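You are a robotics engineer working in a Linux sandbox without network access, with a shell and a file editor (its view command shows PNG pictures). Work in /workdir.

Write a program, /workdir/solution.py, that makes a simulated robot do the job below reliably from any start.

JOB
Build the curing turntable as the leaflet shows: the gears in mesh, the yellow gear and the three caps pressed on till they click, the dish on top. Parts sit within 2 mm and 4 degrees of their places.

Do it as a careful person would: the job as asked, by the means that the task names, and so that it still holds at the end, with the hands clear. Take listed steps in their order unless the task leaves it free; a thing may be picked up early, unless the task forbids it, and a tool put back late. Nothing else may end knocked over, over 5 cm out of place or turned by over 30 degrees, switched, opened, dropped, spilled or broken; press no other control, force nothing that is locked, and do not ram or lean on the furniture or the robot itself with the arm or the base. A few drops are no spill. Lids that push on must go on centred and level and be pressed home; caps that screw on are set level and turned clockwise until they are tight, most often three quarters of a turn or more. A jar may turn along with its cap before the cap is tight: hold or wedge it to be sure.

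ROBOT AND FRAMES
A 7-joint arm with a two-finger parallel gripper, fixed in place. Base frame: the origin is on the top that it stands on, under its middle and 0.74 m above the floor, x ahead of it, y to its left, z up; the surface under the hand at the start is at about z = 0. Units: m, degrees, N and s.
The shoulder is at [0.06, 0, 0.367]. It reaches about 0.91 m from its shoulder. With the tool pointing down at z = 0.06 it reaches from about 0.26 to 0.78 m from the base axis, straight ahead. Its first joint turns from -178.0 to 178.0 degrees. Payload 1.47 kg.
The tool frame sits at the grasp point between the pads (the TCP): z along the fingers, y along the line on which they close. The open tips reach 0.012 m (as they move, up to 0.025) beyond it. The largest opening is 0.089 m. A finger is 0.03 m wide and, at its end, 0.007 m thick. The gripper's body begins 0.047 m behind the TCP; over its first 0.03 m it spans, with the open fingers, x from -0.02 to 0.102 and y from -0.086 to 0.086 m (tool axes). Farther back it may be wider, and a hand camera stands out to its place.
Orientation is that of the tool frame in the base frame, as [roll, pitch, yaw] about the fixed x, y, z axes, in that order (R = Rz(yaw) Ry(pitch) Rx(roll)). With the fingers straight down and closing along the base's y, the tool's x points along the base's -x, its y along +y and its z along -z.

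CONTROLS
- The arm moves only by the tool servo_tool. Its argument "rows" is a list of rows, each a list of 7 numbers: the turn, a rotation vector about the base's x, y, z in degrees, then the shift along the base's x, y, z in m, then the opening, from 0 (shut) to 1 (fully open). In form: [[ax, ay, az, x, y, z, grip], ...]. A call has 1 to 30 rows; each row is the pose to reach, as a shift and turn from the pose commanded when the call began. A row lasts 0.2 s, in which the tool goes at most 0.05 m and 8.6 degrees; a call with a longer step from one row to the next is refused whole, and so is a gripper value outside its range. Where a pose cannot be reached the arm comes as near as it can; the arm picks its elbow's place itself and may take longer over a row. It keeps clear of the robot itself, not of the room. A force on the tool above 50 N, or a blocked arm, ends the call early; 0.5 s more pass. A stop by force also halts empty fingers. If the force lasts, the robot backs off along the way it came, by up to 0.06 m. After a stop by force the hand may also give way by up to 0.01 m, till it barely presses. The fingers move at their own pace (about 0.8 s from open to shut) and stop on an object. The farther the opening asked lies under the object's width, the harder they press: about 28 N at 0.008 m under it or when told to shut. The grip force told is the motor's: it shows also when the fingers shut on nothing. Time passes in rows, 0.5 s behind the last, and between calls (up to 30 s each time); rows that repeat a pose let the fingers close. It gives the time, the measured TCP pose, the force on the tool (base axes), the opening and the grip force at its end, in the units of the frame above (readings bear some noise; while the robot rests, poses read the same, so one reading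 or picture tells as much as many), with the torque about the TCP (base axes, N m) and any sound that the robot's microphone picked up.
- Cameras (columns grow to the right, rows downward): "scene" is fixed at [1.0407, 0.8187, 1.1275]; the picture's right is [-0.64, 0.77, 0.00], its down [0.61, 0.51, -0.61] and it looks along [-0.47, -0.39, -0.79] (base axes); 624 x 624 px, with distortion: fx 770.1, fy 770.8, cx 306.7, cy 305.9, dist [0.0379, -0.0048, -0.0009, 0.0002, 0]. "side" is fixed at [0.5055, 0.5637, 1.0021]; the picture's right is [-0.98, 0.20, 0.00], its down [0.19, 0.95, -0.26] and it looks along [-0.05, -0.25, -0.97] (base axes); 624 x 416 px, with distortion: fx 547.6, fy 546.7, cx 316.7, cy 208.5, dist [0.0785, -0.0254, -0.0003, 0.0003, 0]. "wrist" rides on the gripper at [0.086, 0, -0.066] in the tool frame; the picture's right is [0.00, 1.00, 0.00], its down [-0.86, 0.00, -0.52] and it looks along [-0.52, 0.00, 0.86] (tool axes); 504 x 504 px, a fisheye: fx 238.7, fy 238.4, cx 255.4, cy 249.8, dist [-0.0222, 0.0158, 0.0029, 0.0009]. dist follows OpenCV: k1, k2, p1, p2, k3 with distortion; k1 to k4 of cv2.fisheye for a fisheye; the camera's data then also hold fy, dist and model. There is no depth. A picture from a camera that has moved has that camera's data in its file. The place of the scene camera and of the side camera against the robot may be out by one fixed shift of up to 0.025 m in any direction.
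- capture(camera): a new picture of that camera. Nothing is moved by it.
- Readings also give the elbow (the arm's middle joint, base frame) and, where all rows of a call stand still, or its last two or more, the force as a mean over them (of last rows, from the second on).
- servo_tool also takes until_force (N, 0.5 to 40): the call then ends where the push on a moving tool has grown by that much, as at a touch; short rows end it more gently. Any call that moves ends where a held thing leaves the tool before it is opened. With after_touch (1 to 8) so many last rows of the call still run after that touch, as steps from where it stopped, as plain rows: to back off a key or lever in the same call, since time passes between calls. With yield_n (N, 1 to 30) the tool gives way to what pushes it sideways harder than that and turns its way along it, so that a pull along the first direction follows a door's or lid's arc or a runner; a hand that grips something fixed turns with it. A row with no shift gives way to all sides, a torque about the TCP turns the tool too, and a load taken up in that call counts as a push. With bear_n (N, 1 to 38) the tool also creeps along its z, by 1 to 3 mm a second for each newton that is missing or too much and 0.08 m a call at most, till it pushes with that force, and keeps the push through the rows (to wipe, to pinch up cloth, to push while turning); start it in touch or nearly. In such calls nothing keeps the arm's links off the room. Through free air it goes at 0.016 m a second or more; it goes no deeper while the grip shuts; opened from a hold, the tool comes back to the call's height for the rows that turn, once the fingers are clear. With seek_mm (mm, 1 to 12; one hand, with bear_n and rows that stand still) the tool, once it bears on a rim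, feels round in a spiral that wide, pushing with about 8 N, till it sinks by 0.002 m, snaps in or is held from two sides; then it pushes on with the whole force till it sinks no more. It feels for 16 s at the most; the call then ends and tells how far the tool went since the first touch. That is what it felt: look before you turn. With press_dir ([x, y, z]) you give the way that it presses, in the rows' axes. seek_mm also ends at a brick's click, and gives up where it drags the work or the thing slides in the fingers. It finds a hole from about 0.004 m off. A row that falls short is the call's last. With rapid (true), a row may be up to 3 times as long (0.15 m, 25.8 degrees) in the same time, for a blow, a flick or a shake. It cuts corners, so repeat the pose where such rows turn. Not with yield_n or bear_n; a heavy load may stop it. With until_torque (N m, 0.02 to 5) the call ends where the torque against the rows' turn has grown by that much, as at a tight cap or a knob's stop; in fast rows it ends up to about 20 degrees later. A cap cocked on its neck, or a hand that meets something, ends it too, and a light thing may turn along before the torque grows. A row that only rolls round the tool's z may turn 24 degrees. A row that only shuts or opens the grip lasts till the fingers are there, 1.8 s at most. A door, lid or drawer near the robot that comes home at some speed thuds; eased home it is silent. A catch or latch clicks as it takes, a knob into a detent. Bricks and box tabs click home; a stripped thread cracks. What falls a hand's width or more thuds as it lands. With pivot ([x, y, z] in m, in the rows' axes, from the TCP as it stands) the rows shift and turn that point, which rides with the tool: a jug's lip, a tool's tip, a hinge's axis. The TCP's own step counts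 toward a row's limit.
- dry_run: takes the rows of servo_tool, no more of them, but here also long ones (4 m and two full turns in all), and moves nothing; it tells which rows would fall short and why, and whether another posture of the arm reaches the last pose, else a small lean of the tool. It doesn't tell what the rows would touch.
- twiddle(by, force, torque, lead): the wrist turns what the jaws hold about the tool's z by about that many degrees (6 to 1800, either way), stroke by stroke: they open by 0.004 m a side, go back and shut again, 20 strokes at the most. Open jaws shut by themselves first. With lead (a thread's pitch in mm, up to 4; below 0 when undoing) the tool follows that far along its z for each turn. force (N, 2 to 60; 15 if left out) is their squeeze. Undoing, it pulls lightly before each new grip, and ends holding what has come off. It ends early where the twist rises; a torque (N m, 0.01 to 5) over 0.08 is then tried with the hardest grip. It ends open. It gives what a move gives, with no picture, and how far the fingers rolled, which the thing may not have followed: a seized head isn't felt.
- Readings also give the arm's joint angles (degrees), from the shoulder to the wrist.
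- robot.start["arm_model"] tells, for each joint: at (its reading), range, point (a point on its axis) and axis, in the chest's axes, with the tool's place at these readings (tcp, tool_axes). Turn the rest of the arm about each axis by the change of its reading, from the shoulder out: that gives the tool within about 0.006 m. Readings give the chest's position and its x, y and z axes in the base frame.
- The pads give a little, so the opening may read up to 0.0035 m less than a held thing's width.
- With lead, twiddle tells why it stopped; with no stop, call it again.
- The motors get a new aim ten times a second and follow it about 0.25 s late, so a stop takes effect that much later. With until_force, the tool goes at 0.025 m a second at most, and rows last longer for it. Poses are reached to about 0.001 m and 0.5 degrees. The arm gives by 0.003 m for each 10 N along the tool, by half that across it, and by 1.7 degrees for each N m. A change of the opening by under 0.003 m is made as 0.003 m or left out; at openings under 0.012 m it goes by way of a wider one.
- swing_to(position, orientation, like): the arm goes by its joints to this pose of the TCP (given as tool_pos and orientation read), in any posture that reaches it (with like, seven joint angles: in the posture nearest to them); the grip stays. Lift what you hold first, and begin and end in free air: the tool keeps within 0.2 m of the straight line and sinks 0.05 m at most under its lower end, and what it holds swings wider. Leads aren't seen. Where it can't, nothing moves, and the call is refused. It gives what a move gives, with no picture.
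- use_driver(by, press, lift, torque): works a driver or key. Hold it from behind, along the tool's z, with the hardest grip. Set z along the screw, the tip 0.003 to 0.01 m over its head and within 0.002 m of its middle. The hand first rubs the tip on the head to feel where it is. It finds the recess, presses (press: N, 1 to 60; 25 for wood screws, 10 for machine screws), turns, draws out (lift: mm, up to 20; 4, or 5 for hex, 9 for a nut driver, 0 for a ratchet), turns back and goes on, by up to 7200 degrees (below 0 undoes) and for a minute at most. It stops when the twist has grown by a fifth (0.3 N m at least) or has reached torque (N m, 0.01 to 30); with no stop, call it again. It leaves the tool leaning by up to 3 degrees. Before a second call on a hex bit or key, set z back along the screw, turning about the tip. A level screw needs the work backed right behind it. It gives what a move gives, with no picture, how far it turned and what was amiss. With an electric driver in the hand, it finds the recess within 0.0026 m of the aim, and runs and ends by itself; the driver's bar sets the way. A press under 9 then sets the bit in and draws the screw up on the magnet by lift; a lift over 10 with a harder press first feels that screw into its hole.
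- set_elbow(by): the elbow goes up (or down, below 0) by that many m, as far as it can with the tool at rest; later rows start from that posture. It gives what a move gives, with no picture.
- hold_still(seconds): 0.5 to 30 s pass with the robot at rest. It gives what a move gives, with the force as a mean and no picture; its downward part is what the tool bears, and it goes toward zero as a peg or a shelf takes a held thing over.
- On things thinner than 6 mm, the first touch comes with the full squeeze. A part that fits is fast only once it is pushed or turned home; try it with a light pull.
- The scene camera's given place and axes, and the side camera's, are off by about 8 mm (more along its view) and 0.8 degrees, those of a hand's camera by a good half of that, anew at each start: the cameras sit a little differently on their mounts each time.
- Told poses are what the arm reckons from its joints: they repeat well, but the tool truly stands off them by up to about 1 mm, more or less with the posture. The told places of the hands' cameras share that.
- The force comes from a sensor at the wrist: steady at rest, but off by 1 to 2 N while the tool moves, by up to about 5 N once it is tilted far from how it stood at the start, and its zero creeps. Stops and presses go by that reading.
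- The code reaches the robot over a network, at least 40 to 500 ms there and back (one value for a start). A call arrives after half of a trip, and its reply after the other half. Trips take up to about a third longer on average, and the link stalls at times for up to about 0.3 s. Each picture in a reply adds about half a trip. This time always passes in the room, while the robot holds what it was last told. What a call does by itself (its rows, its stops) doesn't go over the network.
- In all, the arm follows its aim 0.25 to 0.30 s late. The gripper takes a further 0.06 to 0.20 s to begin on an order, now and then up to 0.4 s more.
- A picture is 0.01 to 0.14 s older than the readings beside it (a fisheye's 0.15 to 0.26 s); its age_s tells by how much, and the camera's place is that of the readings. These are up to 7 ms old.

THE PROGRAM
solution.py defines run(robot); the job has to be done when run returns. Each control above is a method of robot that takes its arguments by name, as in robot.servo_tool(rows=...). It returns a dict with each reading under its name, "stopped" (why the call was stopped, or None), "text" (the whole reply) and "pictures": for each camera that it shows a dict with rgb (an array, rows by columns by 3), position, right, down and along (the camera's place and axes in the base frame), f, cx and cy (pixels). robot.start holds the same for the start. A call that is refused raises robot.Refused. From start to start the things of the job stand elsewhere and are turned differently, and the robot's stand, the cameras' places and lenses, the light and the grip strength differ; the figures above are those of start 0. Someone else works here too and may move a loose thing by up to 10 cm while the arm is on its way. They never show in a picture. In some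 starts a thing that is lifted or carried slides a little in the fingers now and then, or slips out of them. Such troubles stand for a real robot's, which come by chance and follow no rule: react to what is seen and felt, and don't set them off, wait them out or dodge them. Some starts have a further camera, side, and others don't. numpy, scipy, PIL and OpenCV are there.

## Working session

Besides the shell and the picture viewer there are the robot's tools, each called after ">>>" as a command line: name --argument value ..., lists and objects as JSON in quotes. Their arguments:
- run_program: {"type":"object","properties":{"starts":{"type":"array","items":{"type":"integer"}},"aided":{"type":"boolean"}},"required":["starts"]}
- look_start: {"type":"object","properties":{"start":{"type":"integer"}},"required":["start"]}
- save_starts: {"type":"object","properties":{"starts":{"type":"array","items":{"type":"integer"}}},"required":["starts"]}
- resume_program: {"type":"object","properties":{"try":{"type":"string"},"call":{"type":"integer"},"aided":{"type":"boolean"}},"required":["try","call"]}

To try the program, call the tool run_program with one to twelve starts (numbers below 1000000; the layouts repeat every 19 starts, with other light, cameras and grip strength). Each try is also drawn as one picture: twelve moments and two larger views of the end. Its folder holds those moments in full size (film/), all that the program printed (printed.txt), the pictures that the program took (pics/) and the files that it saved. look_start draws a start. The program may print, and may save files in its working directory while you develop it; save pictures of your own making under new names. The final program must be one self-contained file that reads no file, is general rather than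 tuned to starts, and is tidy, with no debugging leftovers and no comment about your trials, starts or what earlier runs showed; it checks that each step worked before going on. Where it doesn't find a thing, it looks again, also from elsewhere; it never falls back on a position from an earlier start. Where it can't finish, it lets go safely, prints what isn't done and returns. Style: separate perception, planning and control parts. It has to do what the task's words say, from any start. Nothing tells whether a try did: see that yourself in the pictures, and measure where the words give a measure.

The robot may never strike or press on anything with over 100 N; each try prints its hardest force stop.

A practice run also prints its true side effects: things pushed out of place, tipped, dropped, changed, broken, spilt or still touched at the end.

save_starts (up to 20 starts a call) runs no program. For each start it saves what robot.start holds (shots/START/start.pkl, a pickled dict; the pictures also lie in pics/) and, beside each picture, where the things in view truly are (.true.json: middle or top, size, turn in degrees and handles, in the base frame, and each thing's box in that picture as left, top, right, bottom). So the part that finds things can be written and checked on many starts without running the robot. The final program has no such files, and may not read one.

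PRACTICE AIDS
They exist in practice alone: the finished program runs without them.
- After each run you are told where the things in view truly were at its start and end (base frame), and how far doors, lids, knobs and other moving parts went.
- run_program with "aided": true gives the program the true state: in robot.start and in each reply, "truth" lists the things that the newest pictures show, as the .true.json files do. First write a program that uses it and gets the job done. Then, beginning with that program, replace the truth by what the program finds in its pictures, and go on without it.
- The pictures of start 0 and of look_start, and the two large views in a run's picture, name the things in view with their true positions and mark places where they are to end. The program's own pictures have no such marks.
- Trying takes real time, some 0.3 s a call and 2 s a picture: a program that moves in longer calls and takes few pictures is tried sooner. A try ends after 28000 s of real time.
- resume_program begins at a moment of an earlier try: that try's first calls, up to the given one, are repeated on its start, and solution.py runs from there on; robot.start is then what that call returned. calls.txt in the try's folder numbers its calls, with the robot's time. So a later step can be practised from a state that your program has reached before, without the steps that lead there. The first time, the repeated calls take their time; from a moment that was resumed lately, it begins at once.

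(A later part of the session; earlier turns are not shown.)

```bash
            complete &= not wanted
        return complete

    def candidates(self, views, shape):
        """Likely places of loose parts of this shape, the best first: on the bench, the board or the base."""
        big = shape in (RING, DISH)
        aloft = np.arange(20.0, 100, 12) if big else DECK_TOP + np.array([0.0, 10, 19])
        found = [(score, part) for score, part in search(views, shape, self.board.middle, 480, [0.0, BOARD_TOP], self.parts)
                 if self.off_base(part.middle) > 0]
        found += [(score, part) for score, part in search(views, shape, self.base.middle, 2 * BASE.half + shape.radius,
                                                          aloft, self.parts)
                  if self.off_base(part.middle) < (shape.radius if big else 3)]
        parts = []
        for score, part in sorted(found, key=lambda pair: -pair[0]):
            taken = [other for other in (*parts, *self.built.values(), *self.ruled_out) if other.shape is shape]
            taken += [other for other in self.loose if other.shape.colour == shape.colour]
            if score > LEAST_SCORE and all(level_gap(other.middle, part.middle) > other.shape.radius + 3 for other in taken):
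                parts.append(part)
        return parts

    def examine(self, views, part):
        """Find a loose part's exact pose in close views.  Gives the support, as a share of a clear sight's."""
        shape, others = part.shape, self.besides(part)
        levels = np.unique(np.maximum(part.middle[2] - shape.height / 2 + np.array([-8, 0, 8]), 0))
        near = [rough for _, rough in search(views, shape, part.middle, shape.radius + 45, levels, others)
                if level_gap(rough.middle, part.middle) < 20]
        best = (0.0, None)
        for rough, turns in product(near[:1], stances(shape)):
            trials = [trial for turn, slack, handicap in turns for trial in phased(
                shape, frame(rough.middle) @ turn @ frame(-shape.height / 2 * UP), slack, handicap)]
            windows = WIDE if shape in (RING, DISH) else MEDIUM
            best = max(best, best_fit(views, shape, trials, others, windows=windows), key=lambda result: result[0])
            if best[0] > shape.clear:
                break
        if best[0] > 0.65 * shape.clear:
            part.pose = best[1].pose
            self.settle(views, part)
        return best[0] / shape.clear

    def settle(self, views, part):
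        """A part that stands nearly level, and nearly on the bench, the board or the base, does so exactly."""
        foot = part.pose[2, 3]
        level = min((0.0, BOARD_TOP, DECK_TOP), key=lambda height: abs(height - foot))
        if tilt_of(part.pose) < 4 and abs(level - foot) < 3:
            part.pose = frame((*part.middle[:2], level), yaw_of(part.pose) * UP)
            fit(views, {part: [2, 2, 0, 0, 0, 3]}, self.besides(part), (2.5, 1.5))

    def orient(self, views, cap):
        """Turn a fitted cap over if its bore shows at the other end.  Tells whether an end was seen."""
        wrong = bore_up(views, cap, self.besides(cap))
        if wrong:
            cap.pose = cap.pose @ frame(CAP.height * UP) @ FLIP
        return wrong is not None
E
python - <<'E'
s=open('/workdir/src/30_planning.py').read()
head=s[:s.index('def close_viewpoints')]
head=head.replace('''def within_reach(''','''def swivel(pose):
    """How far the elbow has to lean out sideways to keep the tool in the arm's plane."""
    normal = unit(np.cross(apply(pose, -FLANGE * UP) - SHOULDER, pose[:3, 2]))
    return float(np.degrees(np.arcsin(abs(normal[2]))))


def within_reach(''').replace('246.7 * axis','FLANGE * axis').replace('''STAND = ((-150, -150, 0), (150, 240, 105))''','''FLANGE = 246.7
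STAND = np.array([(-150, -150, 0), (150, 240, 105)])''').replace('''def upright(tool, height):''','''def roll_of(tool):
    """The heading, counted from the arm's direction."""
    return wrap(heading_of(tool) - azimuth(tool[:3, 3]))


def upright(tool, height):''').replace('# Planning\n','# Planning: poses of the arm\n')
open('/workdir/src/30_planning.py','w').write(head+'''def close_viewpoints(place, height, turns):
    lean = float(np.clip((level_gap(place, SHOULDER) - 660) / 8, 0, 15))
    return [viewpoint(place, height, turn / (1 + lean / 10), 25, lean, far=660) for turn in turns]


def end_viewpoint(cap, height):
    """From here the camera looks at one end of a cap that lies on its side."""
    turn = wrap(bearing(cap.pose[:3, 2]) - azimuth(cap.middle), 180)
    return viewpoint(cap.middle, height, turn, -60, far=660)


def base_viewpoints(place):
    return [viewpoint(place, TRAVEL_HEIGHT, turn, back)
            for turn, back in ((-110, 25), (-50, -30), (0, 25), (50, -30), (110, 25))]


def board_viewpoints(board, aside=0.0):
    places = apply(board.pose, [(x, aside, 0) for x in (-255, -85, 85, 255)])
    return [viewpoint(place, 280, back=20, lean=np.interp(level_gap(place, SHOULDER), (450, 650), (0, 12)),
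                      near=335, far=590) for place in places]


def clearance(tool, opening, points):
    """The least distance between the hand and the points; negative where they meet."""
    local, boxes = apply(inv(tool), points), hand_boxes(opening)[:, :, None]
    return float(np.maximum(boxes[:, 0] - local, local - boxes[:, 1]).max(-1).min(initial=100))


def hand_corners(opening):
    return np.array([corner for box in hand_boxes(opening) for corner in product(*box.T)])


def over_stand(points):
    return np.all((points[..., :2] > STAND[0, :2]) & (points[..., :2] < STAND[1, :2]), axis=-1)


class Surroundings:
    """Rates poses of the hand by how well the arm reaches them and how much room they leave."""

    def __init__(self, bench, ignored=None):
        self.bench = bench
        self.points = np.vstack([part.points for part in bench.besides(ignored)])
        self.places = np.array([part.middle[:2] for part in bench.parts])
        corners = apply(bench.board.pose, BOARD.corners)
        self.rim = np.vstack([np.linspace(a, b, 280) for a, b in zip(corners, np.roll(corners, 1, 0))])

    def overhang(self, corners):
        """How far the hand sticks out into unknown space: away from the board and the parts, and low."""
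        known = np.minimum(self.bench.off_board(corners),
                           np.linalg.norm(corners[..., None, :2] - self.places, axis=-1).min(-1))
        return np.maximum(known - 30 - 0.6 * np.maximum(corners[..., 2] - 130, 0), 0).max(-1)

    def cost(self, tool, opening, above=-np.inf):
        """Infinite where the hand can't go.  Things lower than `above` are known to be clear of it."""
        joints, spare = posture(tool)
        if spare < 10 or abs(joints[6]) > 140 or swivel(tool) > 10 or level_gap(apply(tool, -FLANGE * UP), SHOULDER) < 205:
            return np.inf
        corners = apply(tool, hand_corners(opening))
        if (corners[:, 2] - np.where(over_stand(corners), STAND[1, 2], self.bench.ground(corners))).min() < 1:
            return np.inf
        near = self.points[(np.linalg.norm(self.points - tool[:3, 3], axis=1) < 230) & (self.points[:, 2] > above)]
        room = clearance(tool, opening, near)
        if room < 1.5 or clearance(tool, opening, self.rim) < 1:
            return np.inf
        return (6 / room + 0.02 * self.overhang(corners) + 0.2 * abs(joints[6] / 140) + 0.6 * (joints[6] / 140) ** 6
                + 0.02 * max(35 - spare, 0) + 0.05 * swivel(tool))


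def cheapest(options, rate):
    """The best of (own cost, option) pairs, where rate(option) adds a further, dearer-to-find cost."""
    best, least = None, np.inf
    for own, option in sorted(options, key=lambda pair: pair[0]):
        if own >= least:
            break
        total = own + rate(option)
        if total < least:
            best, least = option, total
    return best
''')
E
cat > src/32_handling.py <<'E'


# =============================================================================
# Planning: taking, carrying and placing parts
# =============================================================================

APPROACH = 25.0


@cache
def holds(shape):
    """The ways to hold a shape, with their costs."""
    if shape in (RING, DISH):
        inside = np.sqrt(shape.inner ** 2 - 15.0 ** 2)
        width = shape.radius - inside
        girths = [(side * (inside + width / 2), shape.pinch + 4, width, 4.0, 0.0) for side in (1, -1)]
        leans, shifts, depths = range(-50, 51, 10), (0,), (0.0, -3.0, -6.0)
    elif shape is CAP:
        girths = [(0.0, 5.5, 14.0, 3.0, 0.0)]
        leans, shifts, depths = range(-180, 180, 5), (0, -4, 4, -8, 8, -11, 11), (0.0, 1.5, -1.0)
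    else:
        girths = [(0.0, 14.5, 16.0, 3.5, 0.0), (0.0, 5.0, 34.0, 4.0, 3.0)]
        leans, shifts, depths = range(-180, 180, 10), (0, -4, 4, -8, 8, -11, 11), (0.0, 1.5, -1.0)
    found = []
    for (aside, height, width, depth, extra), lean, shift, deeper in product(girths, leans, shifts, depths):
        pose = frame((shift, aside, tip_reach(width) - depth - deeper), (0, lean, 0)) @ FLIP @ frame(-height * UP)
        ready = not (lean or extra or deeper) and abs(shift) <= 8
        if shape is CAP or clearance(inv(pose), width + 3, skin(shape)) > 0.3:
            cost = extra + 0.1 * abs(shift) + 0.3 * abs(deeper) + (0 if ready else 3)
            found += [(cost + 0.3 * (12 - play), Hold(shape, pose, width, width + play, ready)) for play in (12, 5)]
    return found


def releases(hold):
    """Tool poses, with their costs, at which the part can be left on level ground at the origin.

    It should fall upright, or on its side if it was upside down; it is dear to only move it as it lay.
    """
    rights_itself, lies_down = {CAP: (36, 120), RING: (30, 0), DISH: (30, 0)}.get(hold.shape, (66, 94))
    level = np.degrees(np.arctan2(-hold.pose[0, 2], -hold.pose[2, 2]))
    points = apply(hold.pose, skin(hold.shape))
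    found = []
    for lean in np.arange(-64, 65, 4) + wrap(level, 4):
        tilt = abs(wrap(lean - level))
        tool = frame(turn=(0, lean, 0)) @ FLIP
        middle = apply(tool @ hold.pose, hold.shape.height / 2 * UP)
        tool = frame((-middle[0], -middle[1], 0.3 - (points @ tool[2, :3]).min())) @ tool
        if apply(tool, hand_corners(hold.opening))[:, 2].min() > 1.2:
            limit = lies_down if hold.inverted else rights_itself
            found.append(((lean / 40) ** 2 + (1.5 * (tilt / limit) ** 2 if tilt < limit else 8), tool))
    return sorted(found, key=lambda pair: pair[0])


def plan_grasp(bench, part):
    """The best way to take a loose part: (tool pose, hold), or None."""
    tilt = tilt_of(part.pose)
    downhill = bearing(part.pose[2, :3])
    options = []
    for cost, hold in holds(part.shape):
        lean = tilt_of(FLIP @ hold.pose)
        if abs(lean - tilt) > 62 or (part.shape in (RING, DISH) and lean > tilt + 5):
            continue
        if isinstance(part.shape, Gear) and hold.ready:
            turns = np.arange(15, 360, 30)          # the hub has a flat between each two teeth
        elif lean < 1 or not 8 < tilt < 172:
            turns = np.arange(0, 360, 15)
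        else:
            turns = downhill + np.array([0, -10, 10, 180, 170, 190])
        tools = [part.pose @ spin(turn) @ inv(hold.pose) for turn in turns]
        options += [(cost + 4 * (1 + tool[2, 2]), (tool, replace(hold, inverted=tilt > 115))) for tool in tools
                    if tool[2, 2] < -0.5 and (hold.ready or abs(tool[2, 1]) < 0.3)]
    surroundings = Surroundings(bench, part)

    def rate(option):
        tool, hold = option
        cost = surroundings.cost(tool, hold.opening)
        if np.isfinite(cost):
            cost = max(cost, surroundings.cost(tool @ frame(-APPROACH * UP), hold.opening))
        if np.isfinite(cost) and not hold.ready:
            cost += min((own for own, _ in releases(hold)), default=np.inf)
        return cost

    best = cheapest(options, rate)
    return best and (best[0], replace(best[1], pose=inv(best[0]) @ part.pose))


def board_spots(bench, inset, spacing):
    across = [np.linspace(inset - half, half - inset, int(2 * (half - inset) / spacing) + 1) for half in BOARD.half]
    return apply(bench.board.pose, [(x, y, BOARD_TOP) for x, y in product(*across)])


def plan_set_down(bench, hold, start):
    """Where to leave the held part on the board, as near upright as can be: a tool pose, or None."""
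    surroundings = Surroundings(bench)
    spots = []
    for spot in board_spots(bench, max(hold.shape.radius + 8, 45), 20):
        free = np.linalg.norm(surroundings.points[:, :2] - spot[:2], axis=1).min() - hold.shape.radius
        if free > 8 and all(level_gap(spot, part.middle) > part.shape.radius for part in bench.parts):
            awkward = level_gap(spot, within_reach(spot, 330, 600))
            spots.append((40 / min(free, 70) + level_gap(spot, start[:3, 3]) / 300 + awkward / 40, spot))
    options = []
    for (own, spot), (cost, tool), turn in product(sorted(spots, key=lambda pair: pair[0])[:40], releases(hold)[:6],
                                                   range(0, 360, 20)):
        tool = frame(spot, (azimuth(spot) + turn) * UP) @ tool
        options.append((own + cost + abs(roll_of(tool) - roll_of(start)) / 300, tool))
    return cheapest(options, lambda tool: surroundings.cost(tool, hold.opening))


def mesh_yaw(bench, slot):
    """The turn at which the slot's part meshes with those built in; None where any turn will do."""
    def direction(axle):
        return bearing(BASE.axles[axle]) + yaw_of(bench.base.pose)

    if slot.shape is IDLER:
        return 2 * direction(slot.axle) - yaw_of(bench.built[STEPS[0]].pose) + 180 / IDLER.teeth
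    if slot.shape is RING:
        turns = [RING.teeth * direction(other.axle) + 180 + IDLER.teeth * (yaw_of(part.pose) - direction(other.axle))
                 for other, part in bench.built.items() if other.shape is IDLER]
        return float(bearing(along(np.array(turns)).sum(0))) / RING.teeth
    return None


def plan_fitting(bench, hold, slot, start):
    """The tool pose at which the held part sits in its slot, or None."""
    place, yaw = slot.pose(bench.base)[:3, 3], mesh_yaw(bench, slot)
    if yaw is None:
        yaws = np.arange(0, 360, 10) + yaw_of(start @ hold.pose)
    else:
        yaws = np.arange(0, 360, 360 / slot.shape.teeth) + yaw
    tools = [frame(place, yaw * UP) @ inv(hold.pose) for yaw in yaws]
    surroundings = Surroundings(bench)
    tips = tools[0][2, 3] - tip_reach(hold.width)
    turn_cost = 1 / 40 if level_gap(start[:3, 3], tools[0][:3, 3]) < 2 * np.hypot(*hold.pose[:2, 3]) + 10 else 1 / 400
    return cheapest([(turn_cost * abs(roll_of(tool) - roll_of(start)), tool) for tool in tools],
                    lambda tool: surroundings.cost(tool, hold.opening, tips))


def plan_pressing(bench, slot):
    """The tool pose at which the shut finger tips lie on the slot's seated part."""
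    top = apply(slot.pose(bench.base), slot.shape.height * UP)
    surroundings = Surroundings(bench)
    tools = [tool_pose(top + tip_reach(0) * UP, heading) for heading in range(0, 360, 15)]
    return cheapest([(0, tool) for tool in tools], lambda tool: surroundings.cost(tool, 0, top[2] + 4))


class Relief:
    """A map of how high the things on the bench stand, each made wider by a margin."""
    CELL, REACH, MARGIN = 4.0, 1100.0, 12.0

    def __init__(self, bench):
        steps = np.arange(-self.REACH, self.REACH, self.CELL)
        grid = np.stack([*np.meshgrid(steps, steps, indexing="ij"), np.zeros((len(steps),) * 2)], -1)
        heights = np.where(over_stand(grid), STAND[1, 2], bench.ground(grid))
        for part in bench.parts:
            np.maximum.at(heights, self.cells(part.points), part.points[:, 2])
        size = 2 * round(self.MARGIN / self.CELL) + 1
        self.heights = cv2.dilate(heights, cv2.getStructuringElement(cv2.MORPH_ELLIPSE, (size, size)))

    def cells(self, points):
        return tuple(np.moveaxis(np.round((points[..., :2] + self.REACH) / self.CELL).astype(int), -1, 0))

    def depth(self, points):
        """How far the deepest of the points lies under the map."""
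        return (self.heights[self.cells(points)] - points[..., 2]).max(-1)


def level_route(start, via, goal, share):
    """Poses from start to goal by way of a place, upright in between; share is the part of the turn made there.

    With a share of 0 or 1 the hand turns on the second or the first leg, with None it turns at that place.
    """
    first, last = upright(start, start[2, 3]), upright(goal, goal[2, 3])
    rolls = [roll_of(first), roll_of(last)]
    keys = np.array([[*first[:3, 3], rolls[0]], *([*via[:2], first[2, 3], rolls[index]] for index in share),
                     [*last[:3, 3], rolls[1]]])
    poses = [start, *line(start, first, 12, 5.5)]
    for a, b in zip(keys, keys[1:]):
        for key in np.linspace(a, b, int(max(level_gap(a, b) / 12, abs(b[3] - a[3]) / 5)) + 2)[1:]:
            poses.append(tool_pose(within_reach(key[:3], 215, 660), azimuth(key[:3]) + key[3]))
    return np.array(poses + line(last, goal, 12, 5.5))


def plan_carry(bench, hold, start, goal):
    """Tool poses that take the held part to above the goal.

    It goes low over the board and round the other parts, so that it stays within reach should it slip.
    """
    relief, surroundings = Relief(bench), Surroundings(bench)
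    held = apply(hold.pose, skin(hold.shape))
    body = np.vstack([hand_points(hold.width, 16), held[::len(held) // 250]])
    middle = apply(hold.pose, hold.shape.height / 2 * UP)
    margin = 10 + hold.shape.radius / 4

    def carried(poses, points):
        return np.einsum("nij,mj->nmi", poses[:, :3, :3], points) + poses[:, None, :3, 3]

    def flown(poses):
        poses[:, 2, 3] += relief.depth(carried(poses, body)) + margin
        overhang = surroundings.overhang(carried(poses, hand_corners(hold.width)[:16]))
        unknown = overhang > max(overhang[0], overhang[-1]) + 15
        heights = np.where(unknown, np.maximum(poses[:, 2, 3], TRAVEL_HEIGHT), poses[:, 2, 3])
        poses[:, 2, 3] = ndimage.maximum_filter1d(heights, 3)
        return poses

    def risk(poses):
        places = carried(poses, middle[None])[:, 0]
        above = sum(np.linalg.norm(places[:, :2] - part.middle[:2], axis=1) < part.shape.radius + hold.shape.radius + 10
                    for part in bench.loose)
        return np.sum(0.3 + places[:, 2] / 60 + above + np.maximum(bench.off_board(places) + 40, 0) / 40)

    vias = [(start[:3, 3] + goal[:3, 3]) / 2, *board_spots(bench, 45, 55)]
    detours = [level_gap(via, start[:3, 3]) + level_gap(via, goal[:3, 3]) for via in vias]
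    routes = [flown(level_route(start, via, goal, turning)) for via, detour in zip(vias, detours)
              if detour < detours[0] + 160 for turning in ((0,), (1,), (0, 1))]
    path = [start]
    for pose in min(routes, key=risk):
        if np.abs(pose - path[-1]).max() > 1e-3:
            path += line(path[-1], pose, 16, 5.9)
    return path[1:]
E
python - <<'E'
def sub(f,a,b):
    s=open(f).read(); assert s.count(a)==1,(f,a,s.count(a)); open(f,'w').write(s.replace(a,b))
f='/workdir/src/32_handling.py'
sub(f,'''def level_route(start, via, goal, share):
    """Poses from start to goal by way of a place, upright in between; share is the part of the turn made there.

    With a share of 0 or 1 the hand turns on the second or the first leg, with None it turns at that place.
    """''','''def level_route(start, via, goal, turning):
    """Poses from start to goal by way of a place, upright in between.

    turning lists the rolls that the hand has at that place: 0 for the start's, 1 for the goal's.
    """''')
sub(f,'for index in share)','for index in turning)')
f='/workdir/src/40_control.py'
s=open(f).read()
s=s[:s.index('    def go(self')]+'''    def run(self, poses, opening=None):
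        """A path through free air."""
        if not self.follow(poses, opening):
            raise Failure("the arm was stopped on its way")

    def go(self, goal, opening=None, step=30.0, rest=1):
        self.run(line(self.aim, goal, step) + [goal] * rest, opening)

    def grip(self, opening):
        self.follow([self.aim] * 3, opening)

    def swing(self, goal):
        """Go by the joints to the goal, ending with the elbow up."""
        told = frame(-self.bias) @ goal
        try:
            self.note(self.robot.swing_to(
                position=[float(v) for v in told[:3, 3] / 1000],
                orientation=[float(v) for v in Rotation.from_matrix(told[:3, :3]).as_euler("xyz", degrees=True)],
                like=[float(v) for v in posture(goal)[0]]))
        except self.robot.Refused:
            self.go(goal, rest=0)
            return
        self.aim = self.pose if self.reply["stopped"] else goal
        if self.reply["stopped"]:
            raise Failure("the arm was stopped on its way")

    def rise(self, height):
        """Go up to at least this height and set the hand upright."""
        height = max(height, self.aim[2, 3])
        if self.aim[2, 2] > -0.95:
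            over = frame(upright(self.aim, height)[:3, 3] - self.aim[:3, 3]) @ self.aim
            self.run(line(self.aim, lifted(self.aim, 30)) + line(lifted(self.aim, 30), over)
                     + line(over, upright(over, height)))
        elif height > self.aim[2, 3] + 1:
            self.go(lifted(self.aim, height - self.aim[2, 3]), rest=0)

    def travel(self, goal, opening=None):
        """Up to the free height, over to the goal and down to it."""
        height = max(self.free_height, goal[2, 3])
        self.rise(height)
        over = lifted(goal, height - goal[2, 3])
        if goal[2, 2] > -0.95:
            self.swing(upright(goal, height))
            self.go(over, rest=0)
        else:
            self.swing(over)
        self.go(goal, opening)

    def lower(self, goal, push):
        """Go down to a little under the goal until the push is felt or a click is heard, then take the push off.

        The hand gives way sideways, as the base would slide otherwise.  Tells how far above the goal it stopped.
        """
        self.move(self.aim)
        zero, clicks, floor = self.force, self.clicks, goal[2, 3] - 3
        touching = False
        for _ in range(30):
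            load, height = self.force - zero, self.pose[2, 3]
            if load[2] >= push or self.clicks > clicks or height < floor + 0.7:
                break
            give = np.clip(0.13 * load[:2], -0.8, 0.8) * (np.hypot(*load[:2]) > 1)
            if load[2] < 1 and height > goal[2, 3] + 3 and not touching:
                touching = not self.move(frame((*give, floor - self.aim[2, 3])) @ self.aim, step=1.3, rest=0, until_force=4)
                self.move(self.aim)
                continue
            touching = False
            if not self.move(frame((*give, -np.clip((push - load[2]) / STIFFNESS, 0.8, 2.5))) @ self.aim, rest=2):
                break
        load, height = self.force - zero, self.pose[2, 3]
        for _ in range(3):
            if np.linalg.norm(load) < 2:
                break
            self.move(frame((*(0.13 * load[:2] * (load[2] < 2)), max(load[2] - 0.5, 0) / STIFFNESS)) @ self.aim, rest=2)
            load = self.force - zero
        return height - goal[2, 3]
'''
open(f,'w').write(s)
sub(f,'''        self.clicks = 0
''','''        self.clicks = 0
        self.free_height = TRAVEL_HEIGHT
''')
sub(f,'''                self.aim = self.pose
                return False
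''','''                self.aim = self.pose
                if "left the tool" in str(self.reply["stopped"]):
                    raise Failure("it slipped out of the fingers")
                return False
''')
E
cat > src/50_job.py <<'E'


class Builder:
    """Carries out the leaflet's steps, checks each of them and starts one anew if it did not work."""

    TROUBLES = 30
    HIGH = 190.0
    PRESS = 44.0
    RETRIES = ((0, 0, 0), (0, 0, 0), (1.3, 0, 60), (-1.3, 0, -60), (0, 1.3, 120), (0, -1.3, -120))

    def __init__(self, robot):
        self.arm, self.mount, self.bench = Arm(robot), Mount(), Bench()
        self.scene_camera = told_camera(robot.start["pictures"]["scene"])
        self.hold = None
        self.clicked = set()
        self.put_off = []

    @property
    def pending(self):
        return [slot for slot in STEPS if slot not in self.bench.built or (slot.clicks and slot not in self.clicked)]

    def build(self):
        self.find_base()
        troubles, step = [], self.survey
        while len(troubles) < self.TROUBLES and troubles[-6:] != 6 * troubles[-1:] or not troubles:
            try:
                step()
                while self.pending:
                    self.install(self.pending[0])
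                self.audit()
                if not self.pending:
                    return
                raise Failure("a part has left its place")
            except Failure as trouble:
                troubles.append(f"{(self.pending or STEPS[-1:])[0].shape.name}: {trouble}")
                print(troubles[-1])
                step = self.recover
        raise Failure(troubles[-1])

    # ---- Looking ----

    def look(self, pose=None):
        if pose is not None:
            self.arm.travel(pose)
        return View(self.arm.picture(), self.mount, self.arm.width)

    def find_base(self):
        """Find the board from high up, then the base on it, and calibrate the camera on the base."""
        eye, sight = self.scene_camera[:3, 3], self.scene_camera[:3, 2]
        centre = within_reach(eye - sight * eye[2] / sight[2], 340, 560)
        for turns in ((-12, 12), (-25, 0, 25), (-45, -20, 20, 45)):
            places = [SHOULDER + apply(spin(turn), centre - SHOULDER) for turn in turns]
            views = [self.look(viewpoint(place, LOOKOUT_HEIGHT)) for place in places]
            if self.bench.find_board(views, centre):
                for rough in self.bench.spot_base(views)[:2]:
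                    if self.bench.calibrate([self.look(pose) for pose in base_viewpoints(rough.middle)], rough.middle):
                        return
        raise Failure("the base was not found")

    def locate_base(self):
        """Look at the base anew from three sides, and from higher up if it is not seen there.  Gives the close views."""
        bench = self.bench
        for _ in range(2):
            views = [self.look(pose) for pose in close_viewpoints(bench.base.middle, self.HIGH, (-90, 0, 90))]
            if bench.track_base(views) or not bench.refind_base([self.look(pose) for pose in board_viewpoints(bench.board)]):
                break
        return views

    def audit(self):
        """Look at the base and strike off the parts that nothing holds there and that have left their places."""
        views, built = self.locate_base(), self.bench.built
        for slot in reversed(STEPS):
            held = slot in self.clicked or any(other.axle == slot.axle and other.height > slot.height for other in built)
            if slot in built and not held:
                self.bench.confirm(views, slot)
        return views

    def survey(self, views=()):
        """Find all loose parts, from more places if some are missing."""
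        bench, views = self.bench, list(views)
        for aside in (0, 90, -90):
            views += [self.look(pose) for pose in board_viewpoints(bench.board, aside)]
            bench.track_board(views)
            if bench.find_loose(views):
                break
        else:
            bench.ruled_out.clear()
        self.arm.free_height = max(TRAVEL_HEIGHT, bench.top + 50)

    def inspect(self, part):
        """Find a loose part's exact pose, from more sides if it is not seen clearly."""
        bench, height, views = self.bench, self.arm.free_height, []
        for turns in ((-55, 55), (110, 0, -110)):
            views += [self.look(pose) for pose in close_viewpoints(part.middle, height, turns)]
            support = bench.examine(views, part)
            if support > 0.9:
                break
        if support < 0.65:
            bench.ruled_out.append(part)
            raise Failure("it is not where it was seen")
        if part.shape is CAP and not bench.orient(views, part):
            bench.orient([self.look(end_viewpoint(part, height))], part)

    def measure_hold(self):
        """See how the part sits in the fingers.  Gives the view, and the held part as a part of the scene."""
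        self.check_grip()
        view = self.look()
        support, part = find_in_hand(view, self.hold, self.bench.parts)
        if support < 0.6 * part.shape.clear:
            raise Failure("it is not seen well in the fingers")
        self.hold.pose = inv(view.tool) @ part.pose
        return view, part

    # ---- Taking and leaving parts ----

    def check_grip(self):
        if self.arm.width < self.hold.width / 2:
            raise Failure("it slipped out of the fingers")

    def fetch(self, shape):
        """Get a part into a hold from which it can be built in, setting it down in between if need be."""
        bench = self.bench
        for part in bench.strays():
            self.take(part)
            if part.shape is shape and self.hold.ready and not bench.strays():
                return
            self.set_down()
        parts = [part for part in bench.loose if part.shape is shape]
        if not parts:
            raise Failure("it was not found")
        part = min(parts, key=lambda part: (sum(level_gap(part.middle, place) < 10 for place in self.put_off),
                                            level_gap(part.middle, bench.base.middle)))
        for _ in range(5):
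            self.take(part)
            if self.hold.ready:
                return
            part = self.set_down()
        raise Failure("it could not be set upright")

    def take(self, part):
        arm, bench = self.arm, self.bench
        self.inspect(part)
        self.put_off.append(part.middle)
        plan = plan_grasp(bench, part)
        if plan is None:
            raise Failure("there is no room to take it")
        tool, hold = plan
        arm.travel(tool @ frame(-APPROACH * UP), hold.opening)
        flat = tilt_of(part.pose) < 0.1
        if fit([self.look()], {part: [1.5, 1.5, 0, 0, 0, 2] if flat else [0.7, 0.7, 0.7, 1, 1, 2]},
               bench.parts) < 0.4 * part.shape.clear:
            raise Failure("it has been moved")
        if not arm.move(part.pose @ inv(hold.pose), step=3, until_force=6):
            arm.move(tool @ frame(-APPROACH * UP))
            raise Failure("the fingers met something beside it")
        arm.grip(0)
        if abs(arm.width - hold.width + 0.7) > (3.5 if hold.width > 30 else 2.5):
            arm.grip(hold.opening)
            raise Failure("the fingers missed it")
        self.hold = hold
        bench.loose.remove(part)
        view = self.look()
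        fit([view], {part: [1.5, 1.5, 0.1, 0.3, 0.3, 3] if flat else [1, 1, 0.7, 1.5, 1.5, 3]}, bench.parts)
        hold.pose = inv(view.tool) @ part.pose

    def carry(self, goal):
        """Take the held part to above the goal."""
        path = plan_carry(self.bench, self.hold, self.arm.aim, goal)
        self.arm.run(path + (path or [self.arm.aim])[-1:])

    def set_down(self):
        """Leave the held part on a free spot of the board.  Gives it as a loose part."""
        arm, hold = self.arm, self.hold
        goal = plan_set_down(self.bench, hold, arm.aim)
        if goal is None:
            raise Failure("there is no room to set it down")
        self.carry(goal)
        arm.lower(goal, 1.5)
        part = Part(hold.shape, frame((*(arm.pose @ hold.pose @ frame(hold.shape.height / 2 * UP))[:2, 3], BOARD_TOP)))
        self.bench.loose.append(part)
        self.release()
        return part

    def release(self):
        self.arm.grip(self.hold.opening)
        self.hold = None
        self.arm.go(self.arm.aim @ frame(-APPROACH * UP), step=8, rest=0)

    # ---- Building in ----

    def install(self, slot):
        if slot not in self.bench.built:
            self.fetch(slot.shape)
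            self.insert(slot)
            self.verify(slot)
        if slot.clicks and slot not in self.clicked:
            self.press(slot)

    def hover(self, slot):
        """Bring the held part over its slot and look at both.  Gives the tool pose at which it would be seated."""
        def planned():
            goal = plan_fitting(self.bench, self.hold, slot, self.arm.aim)
            if goal is None or tilt_of(FLIP @ goal) > 9:
                raise Failure("it can't be fitted as it is held")
            return goal

        for _ in range(4):
            self.carry(planned())
            view, part = self.measure_hold()
            if not self.bench.track_base([view], [part]):
                self.locate_base()
                continue
            goal = planned()
            if level_gap(goal[:3, 3], view.tool[:3, 3]) < 8 and np.linalg.norm(turn_between(goal, view.tool)) < 16:
                return goal
        raise Failure("the base is not seen under the hand")

    def insert(self, slot):
        """Lower the held part into its slot.  Where it is blocked, lift it and try again a little aside."""
        arm, bench = self.arm, self.bench
        for x, y, twist in self.RETRIES:
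            goal = self.hover(slot) @ frame((x, y, 0))
            if slot.shape.teeth:
                goal = goal @ self.hold.pose @ spin(twist / slot.shape.teeth) @ inv(self.hold.pose)
            arm.go(lifted(goal, arm.aim[2, 3] - goal[2, 3]), rest=0)
            clicks = arm.clicks
            gap = arm.lower(goal, 6 if slot.clicks else 4)
            if slot.clicks and arm.clicks > clicks:
                self.clicked.add(slot)
            else:
                self.check_grip()
            if gap < slot.leeway or slot in self.clicked:
                pose = frame(slot.pose(bench.base)[:3, 3], yaw_of(arm.pose @ self.hold.pose) * UP)
                bench.built[slot] = Part(slot.shape, pose, bench.base)
                self.release()
                return
        raise Failure("it stops short of its seat")

    def verify(self, slot):
        """Look at the part just let go, from more sides if it is not clearly in its place."""
        bench, part = self.bench, self.bench.built[slot]
        self.arm.free_height = max(TRAVEL_HEIGHT, bench.top + 50)
        self.arm.go(lifted(self.arm.aim, max(0.0, bench.top + 45 - self.arm.aim[2, 3])), 60)
        views = [self.look()]
        bench.track_base(views)
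        if slot not in self.clicked and not bench.confirm(views, slot):
            bench.built[slot] = part
            if not bench.confirm(self.locate_base(), slot):
                raise Failure("it does not sit in its place")

    def press(self, slot):
        """Press the part home with the shut finger tips."""
        arm, goal = self.arm, plan_pressing(self.bench, slot)
        if goal is None:
            raise Failure("there is no room to press it")
        arm.travel(lifted(goal, 10), 0)
        arm.grip(0)
        clicks = arm.clicks
        gap = arm.lower(goal, self.PRESS)
        if arm.clicks > clicks or abs(gap) < 0.6:
            self.clicked.add(slot)
        arm.go(lifted(goal, 15), step=5, rest=0)
        if slot not in self.clicked:
            raise Failure("it did not click")

    # ---- After trouble ----

    def free_hand(self):
        """Set down what the hand still holds, and raise it."""
        arm = self.arm
        arm.move(arm.aim)
        if self.hold is not None and arm.width > self.hold.width / 2:
            self.set_down()
        self.hold = None
        arm.free_height = self.HIGH
        arm.rise(self.HIGH)
        arm.grip(60)

    def recover(self):
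        """Free the hand and see anew where everything is."""
        self.free_hand()
        self.survey(self.audit())


def run(robot):
    builder = Builder(robot)
    try:
        builder.build()
        print("The turntable is built.")
    except (Failure, robot.Refused) as trouble:
        print(f"Stopped ({trouble}).  Not done: {', '.join(slot.shape.name for slot in builder.pending)}.")
    with suppress(Failure, robot.Refused):
        builder.free_hand()
E
sed -i 's/^from dataclasses import/from contextlib import suppress\nfrom dataclasses import/' src/00_head.py
python - <<'E'
f='/workdir/src/dev.py'; s=open(f).read()
s=s.replace("if not _n.startswith('_') and _n not in ('look', 'build'):","if not _n.startswith('_') and _n not in ('look', 'build', 'check_grip') and callable(getattr(Builder, _n)):")
s=s.replace("_wrap(Bench, 'track_base', False, True); _wrap(Bench, 'examine', False);","_wrap(Bench, 'track_base', False); _wrap(Bench, 'examine', False); _wrap(Bench, 'confirm', False); _wrap(Bench, 'orient', False); _wrap(globals(), 'find_in_hand', False);")
s=s.replace("""    if extra or arm.pose[2, 3] < 140:
""","""    e = np.array(r['elbow']) * 1000 - SHOULDER; lat = float(e @ along(azimuth(arm.pose[:3, 3]) + 90))
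    if abs(lat) > 45: extra.append(f'ELBOW {lat:.0f} {r["joint angles"]}')
    _LAT[0] = max(_LAT[0], abs(lat))
    if any('leant' in x for x in extra): print(extra)
    if extra or arm.pose[2, 3] < 140:
""").replace("_N = [0]","_N = [0]; _LAT = [0]").replace("'cpu', round(_time.process_time() - t0))","'cpu', round(_time.process_time() - t0), 'elbow', round(_LAT[0]))")
s=s.replace("board=b.bench.board and","built=[STEPS.index(k) for k in b.bench.built], board=b.bench.board and")
open(f,'w').write(s)
E
./mk.sh
```

```text
(no output)
```

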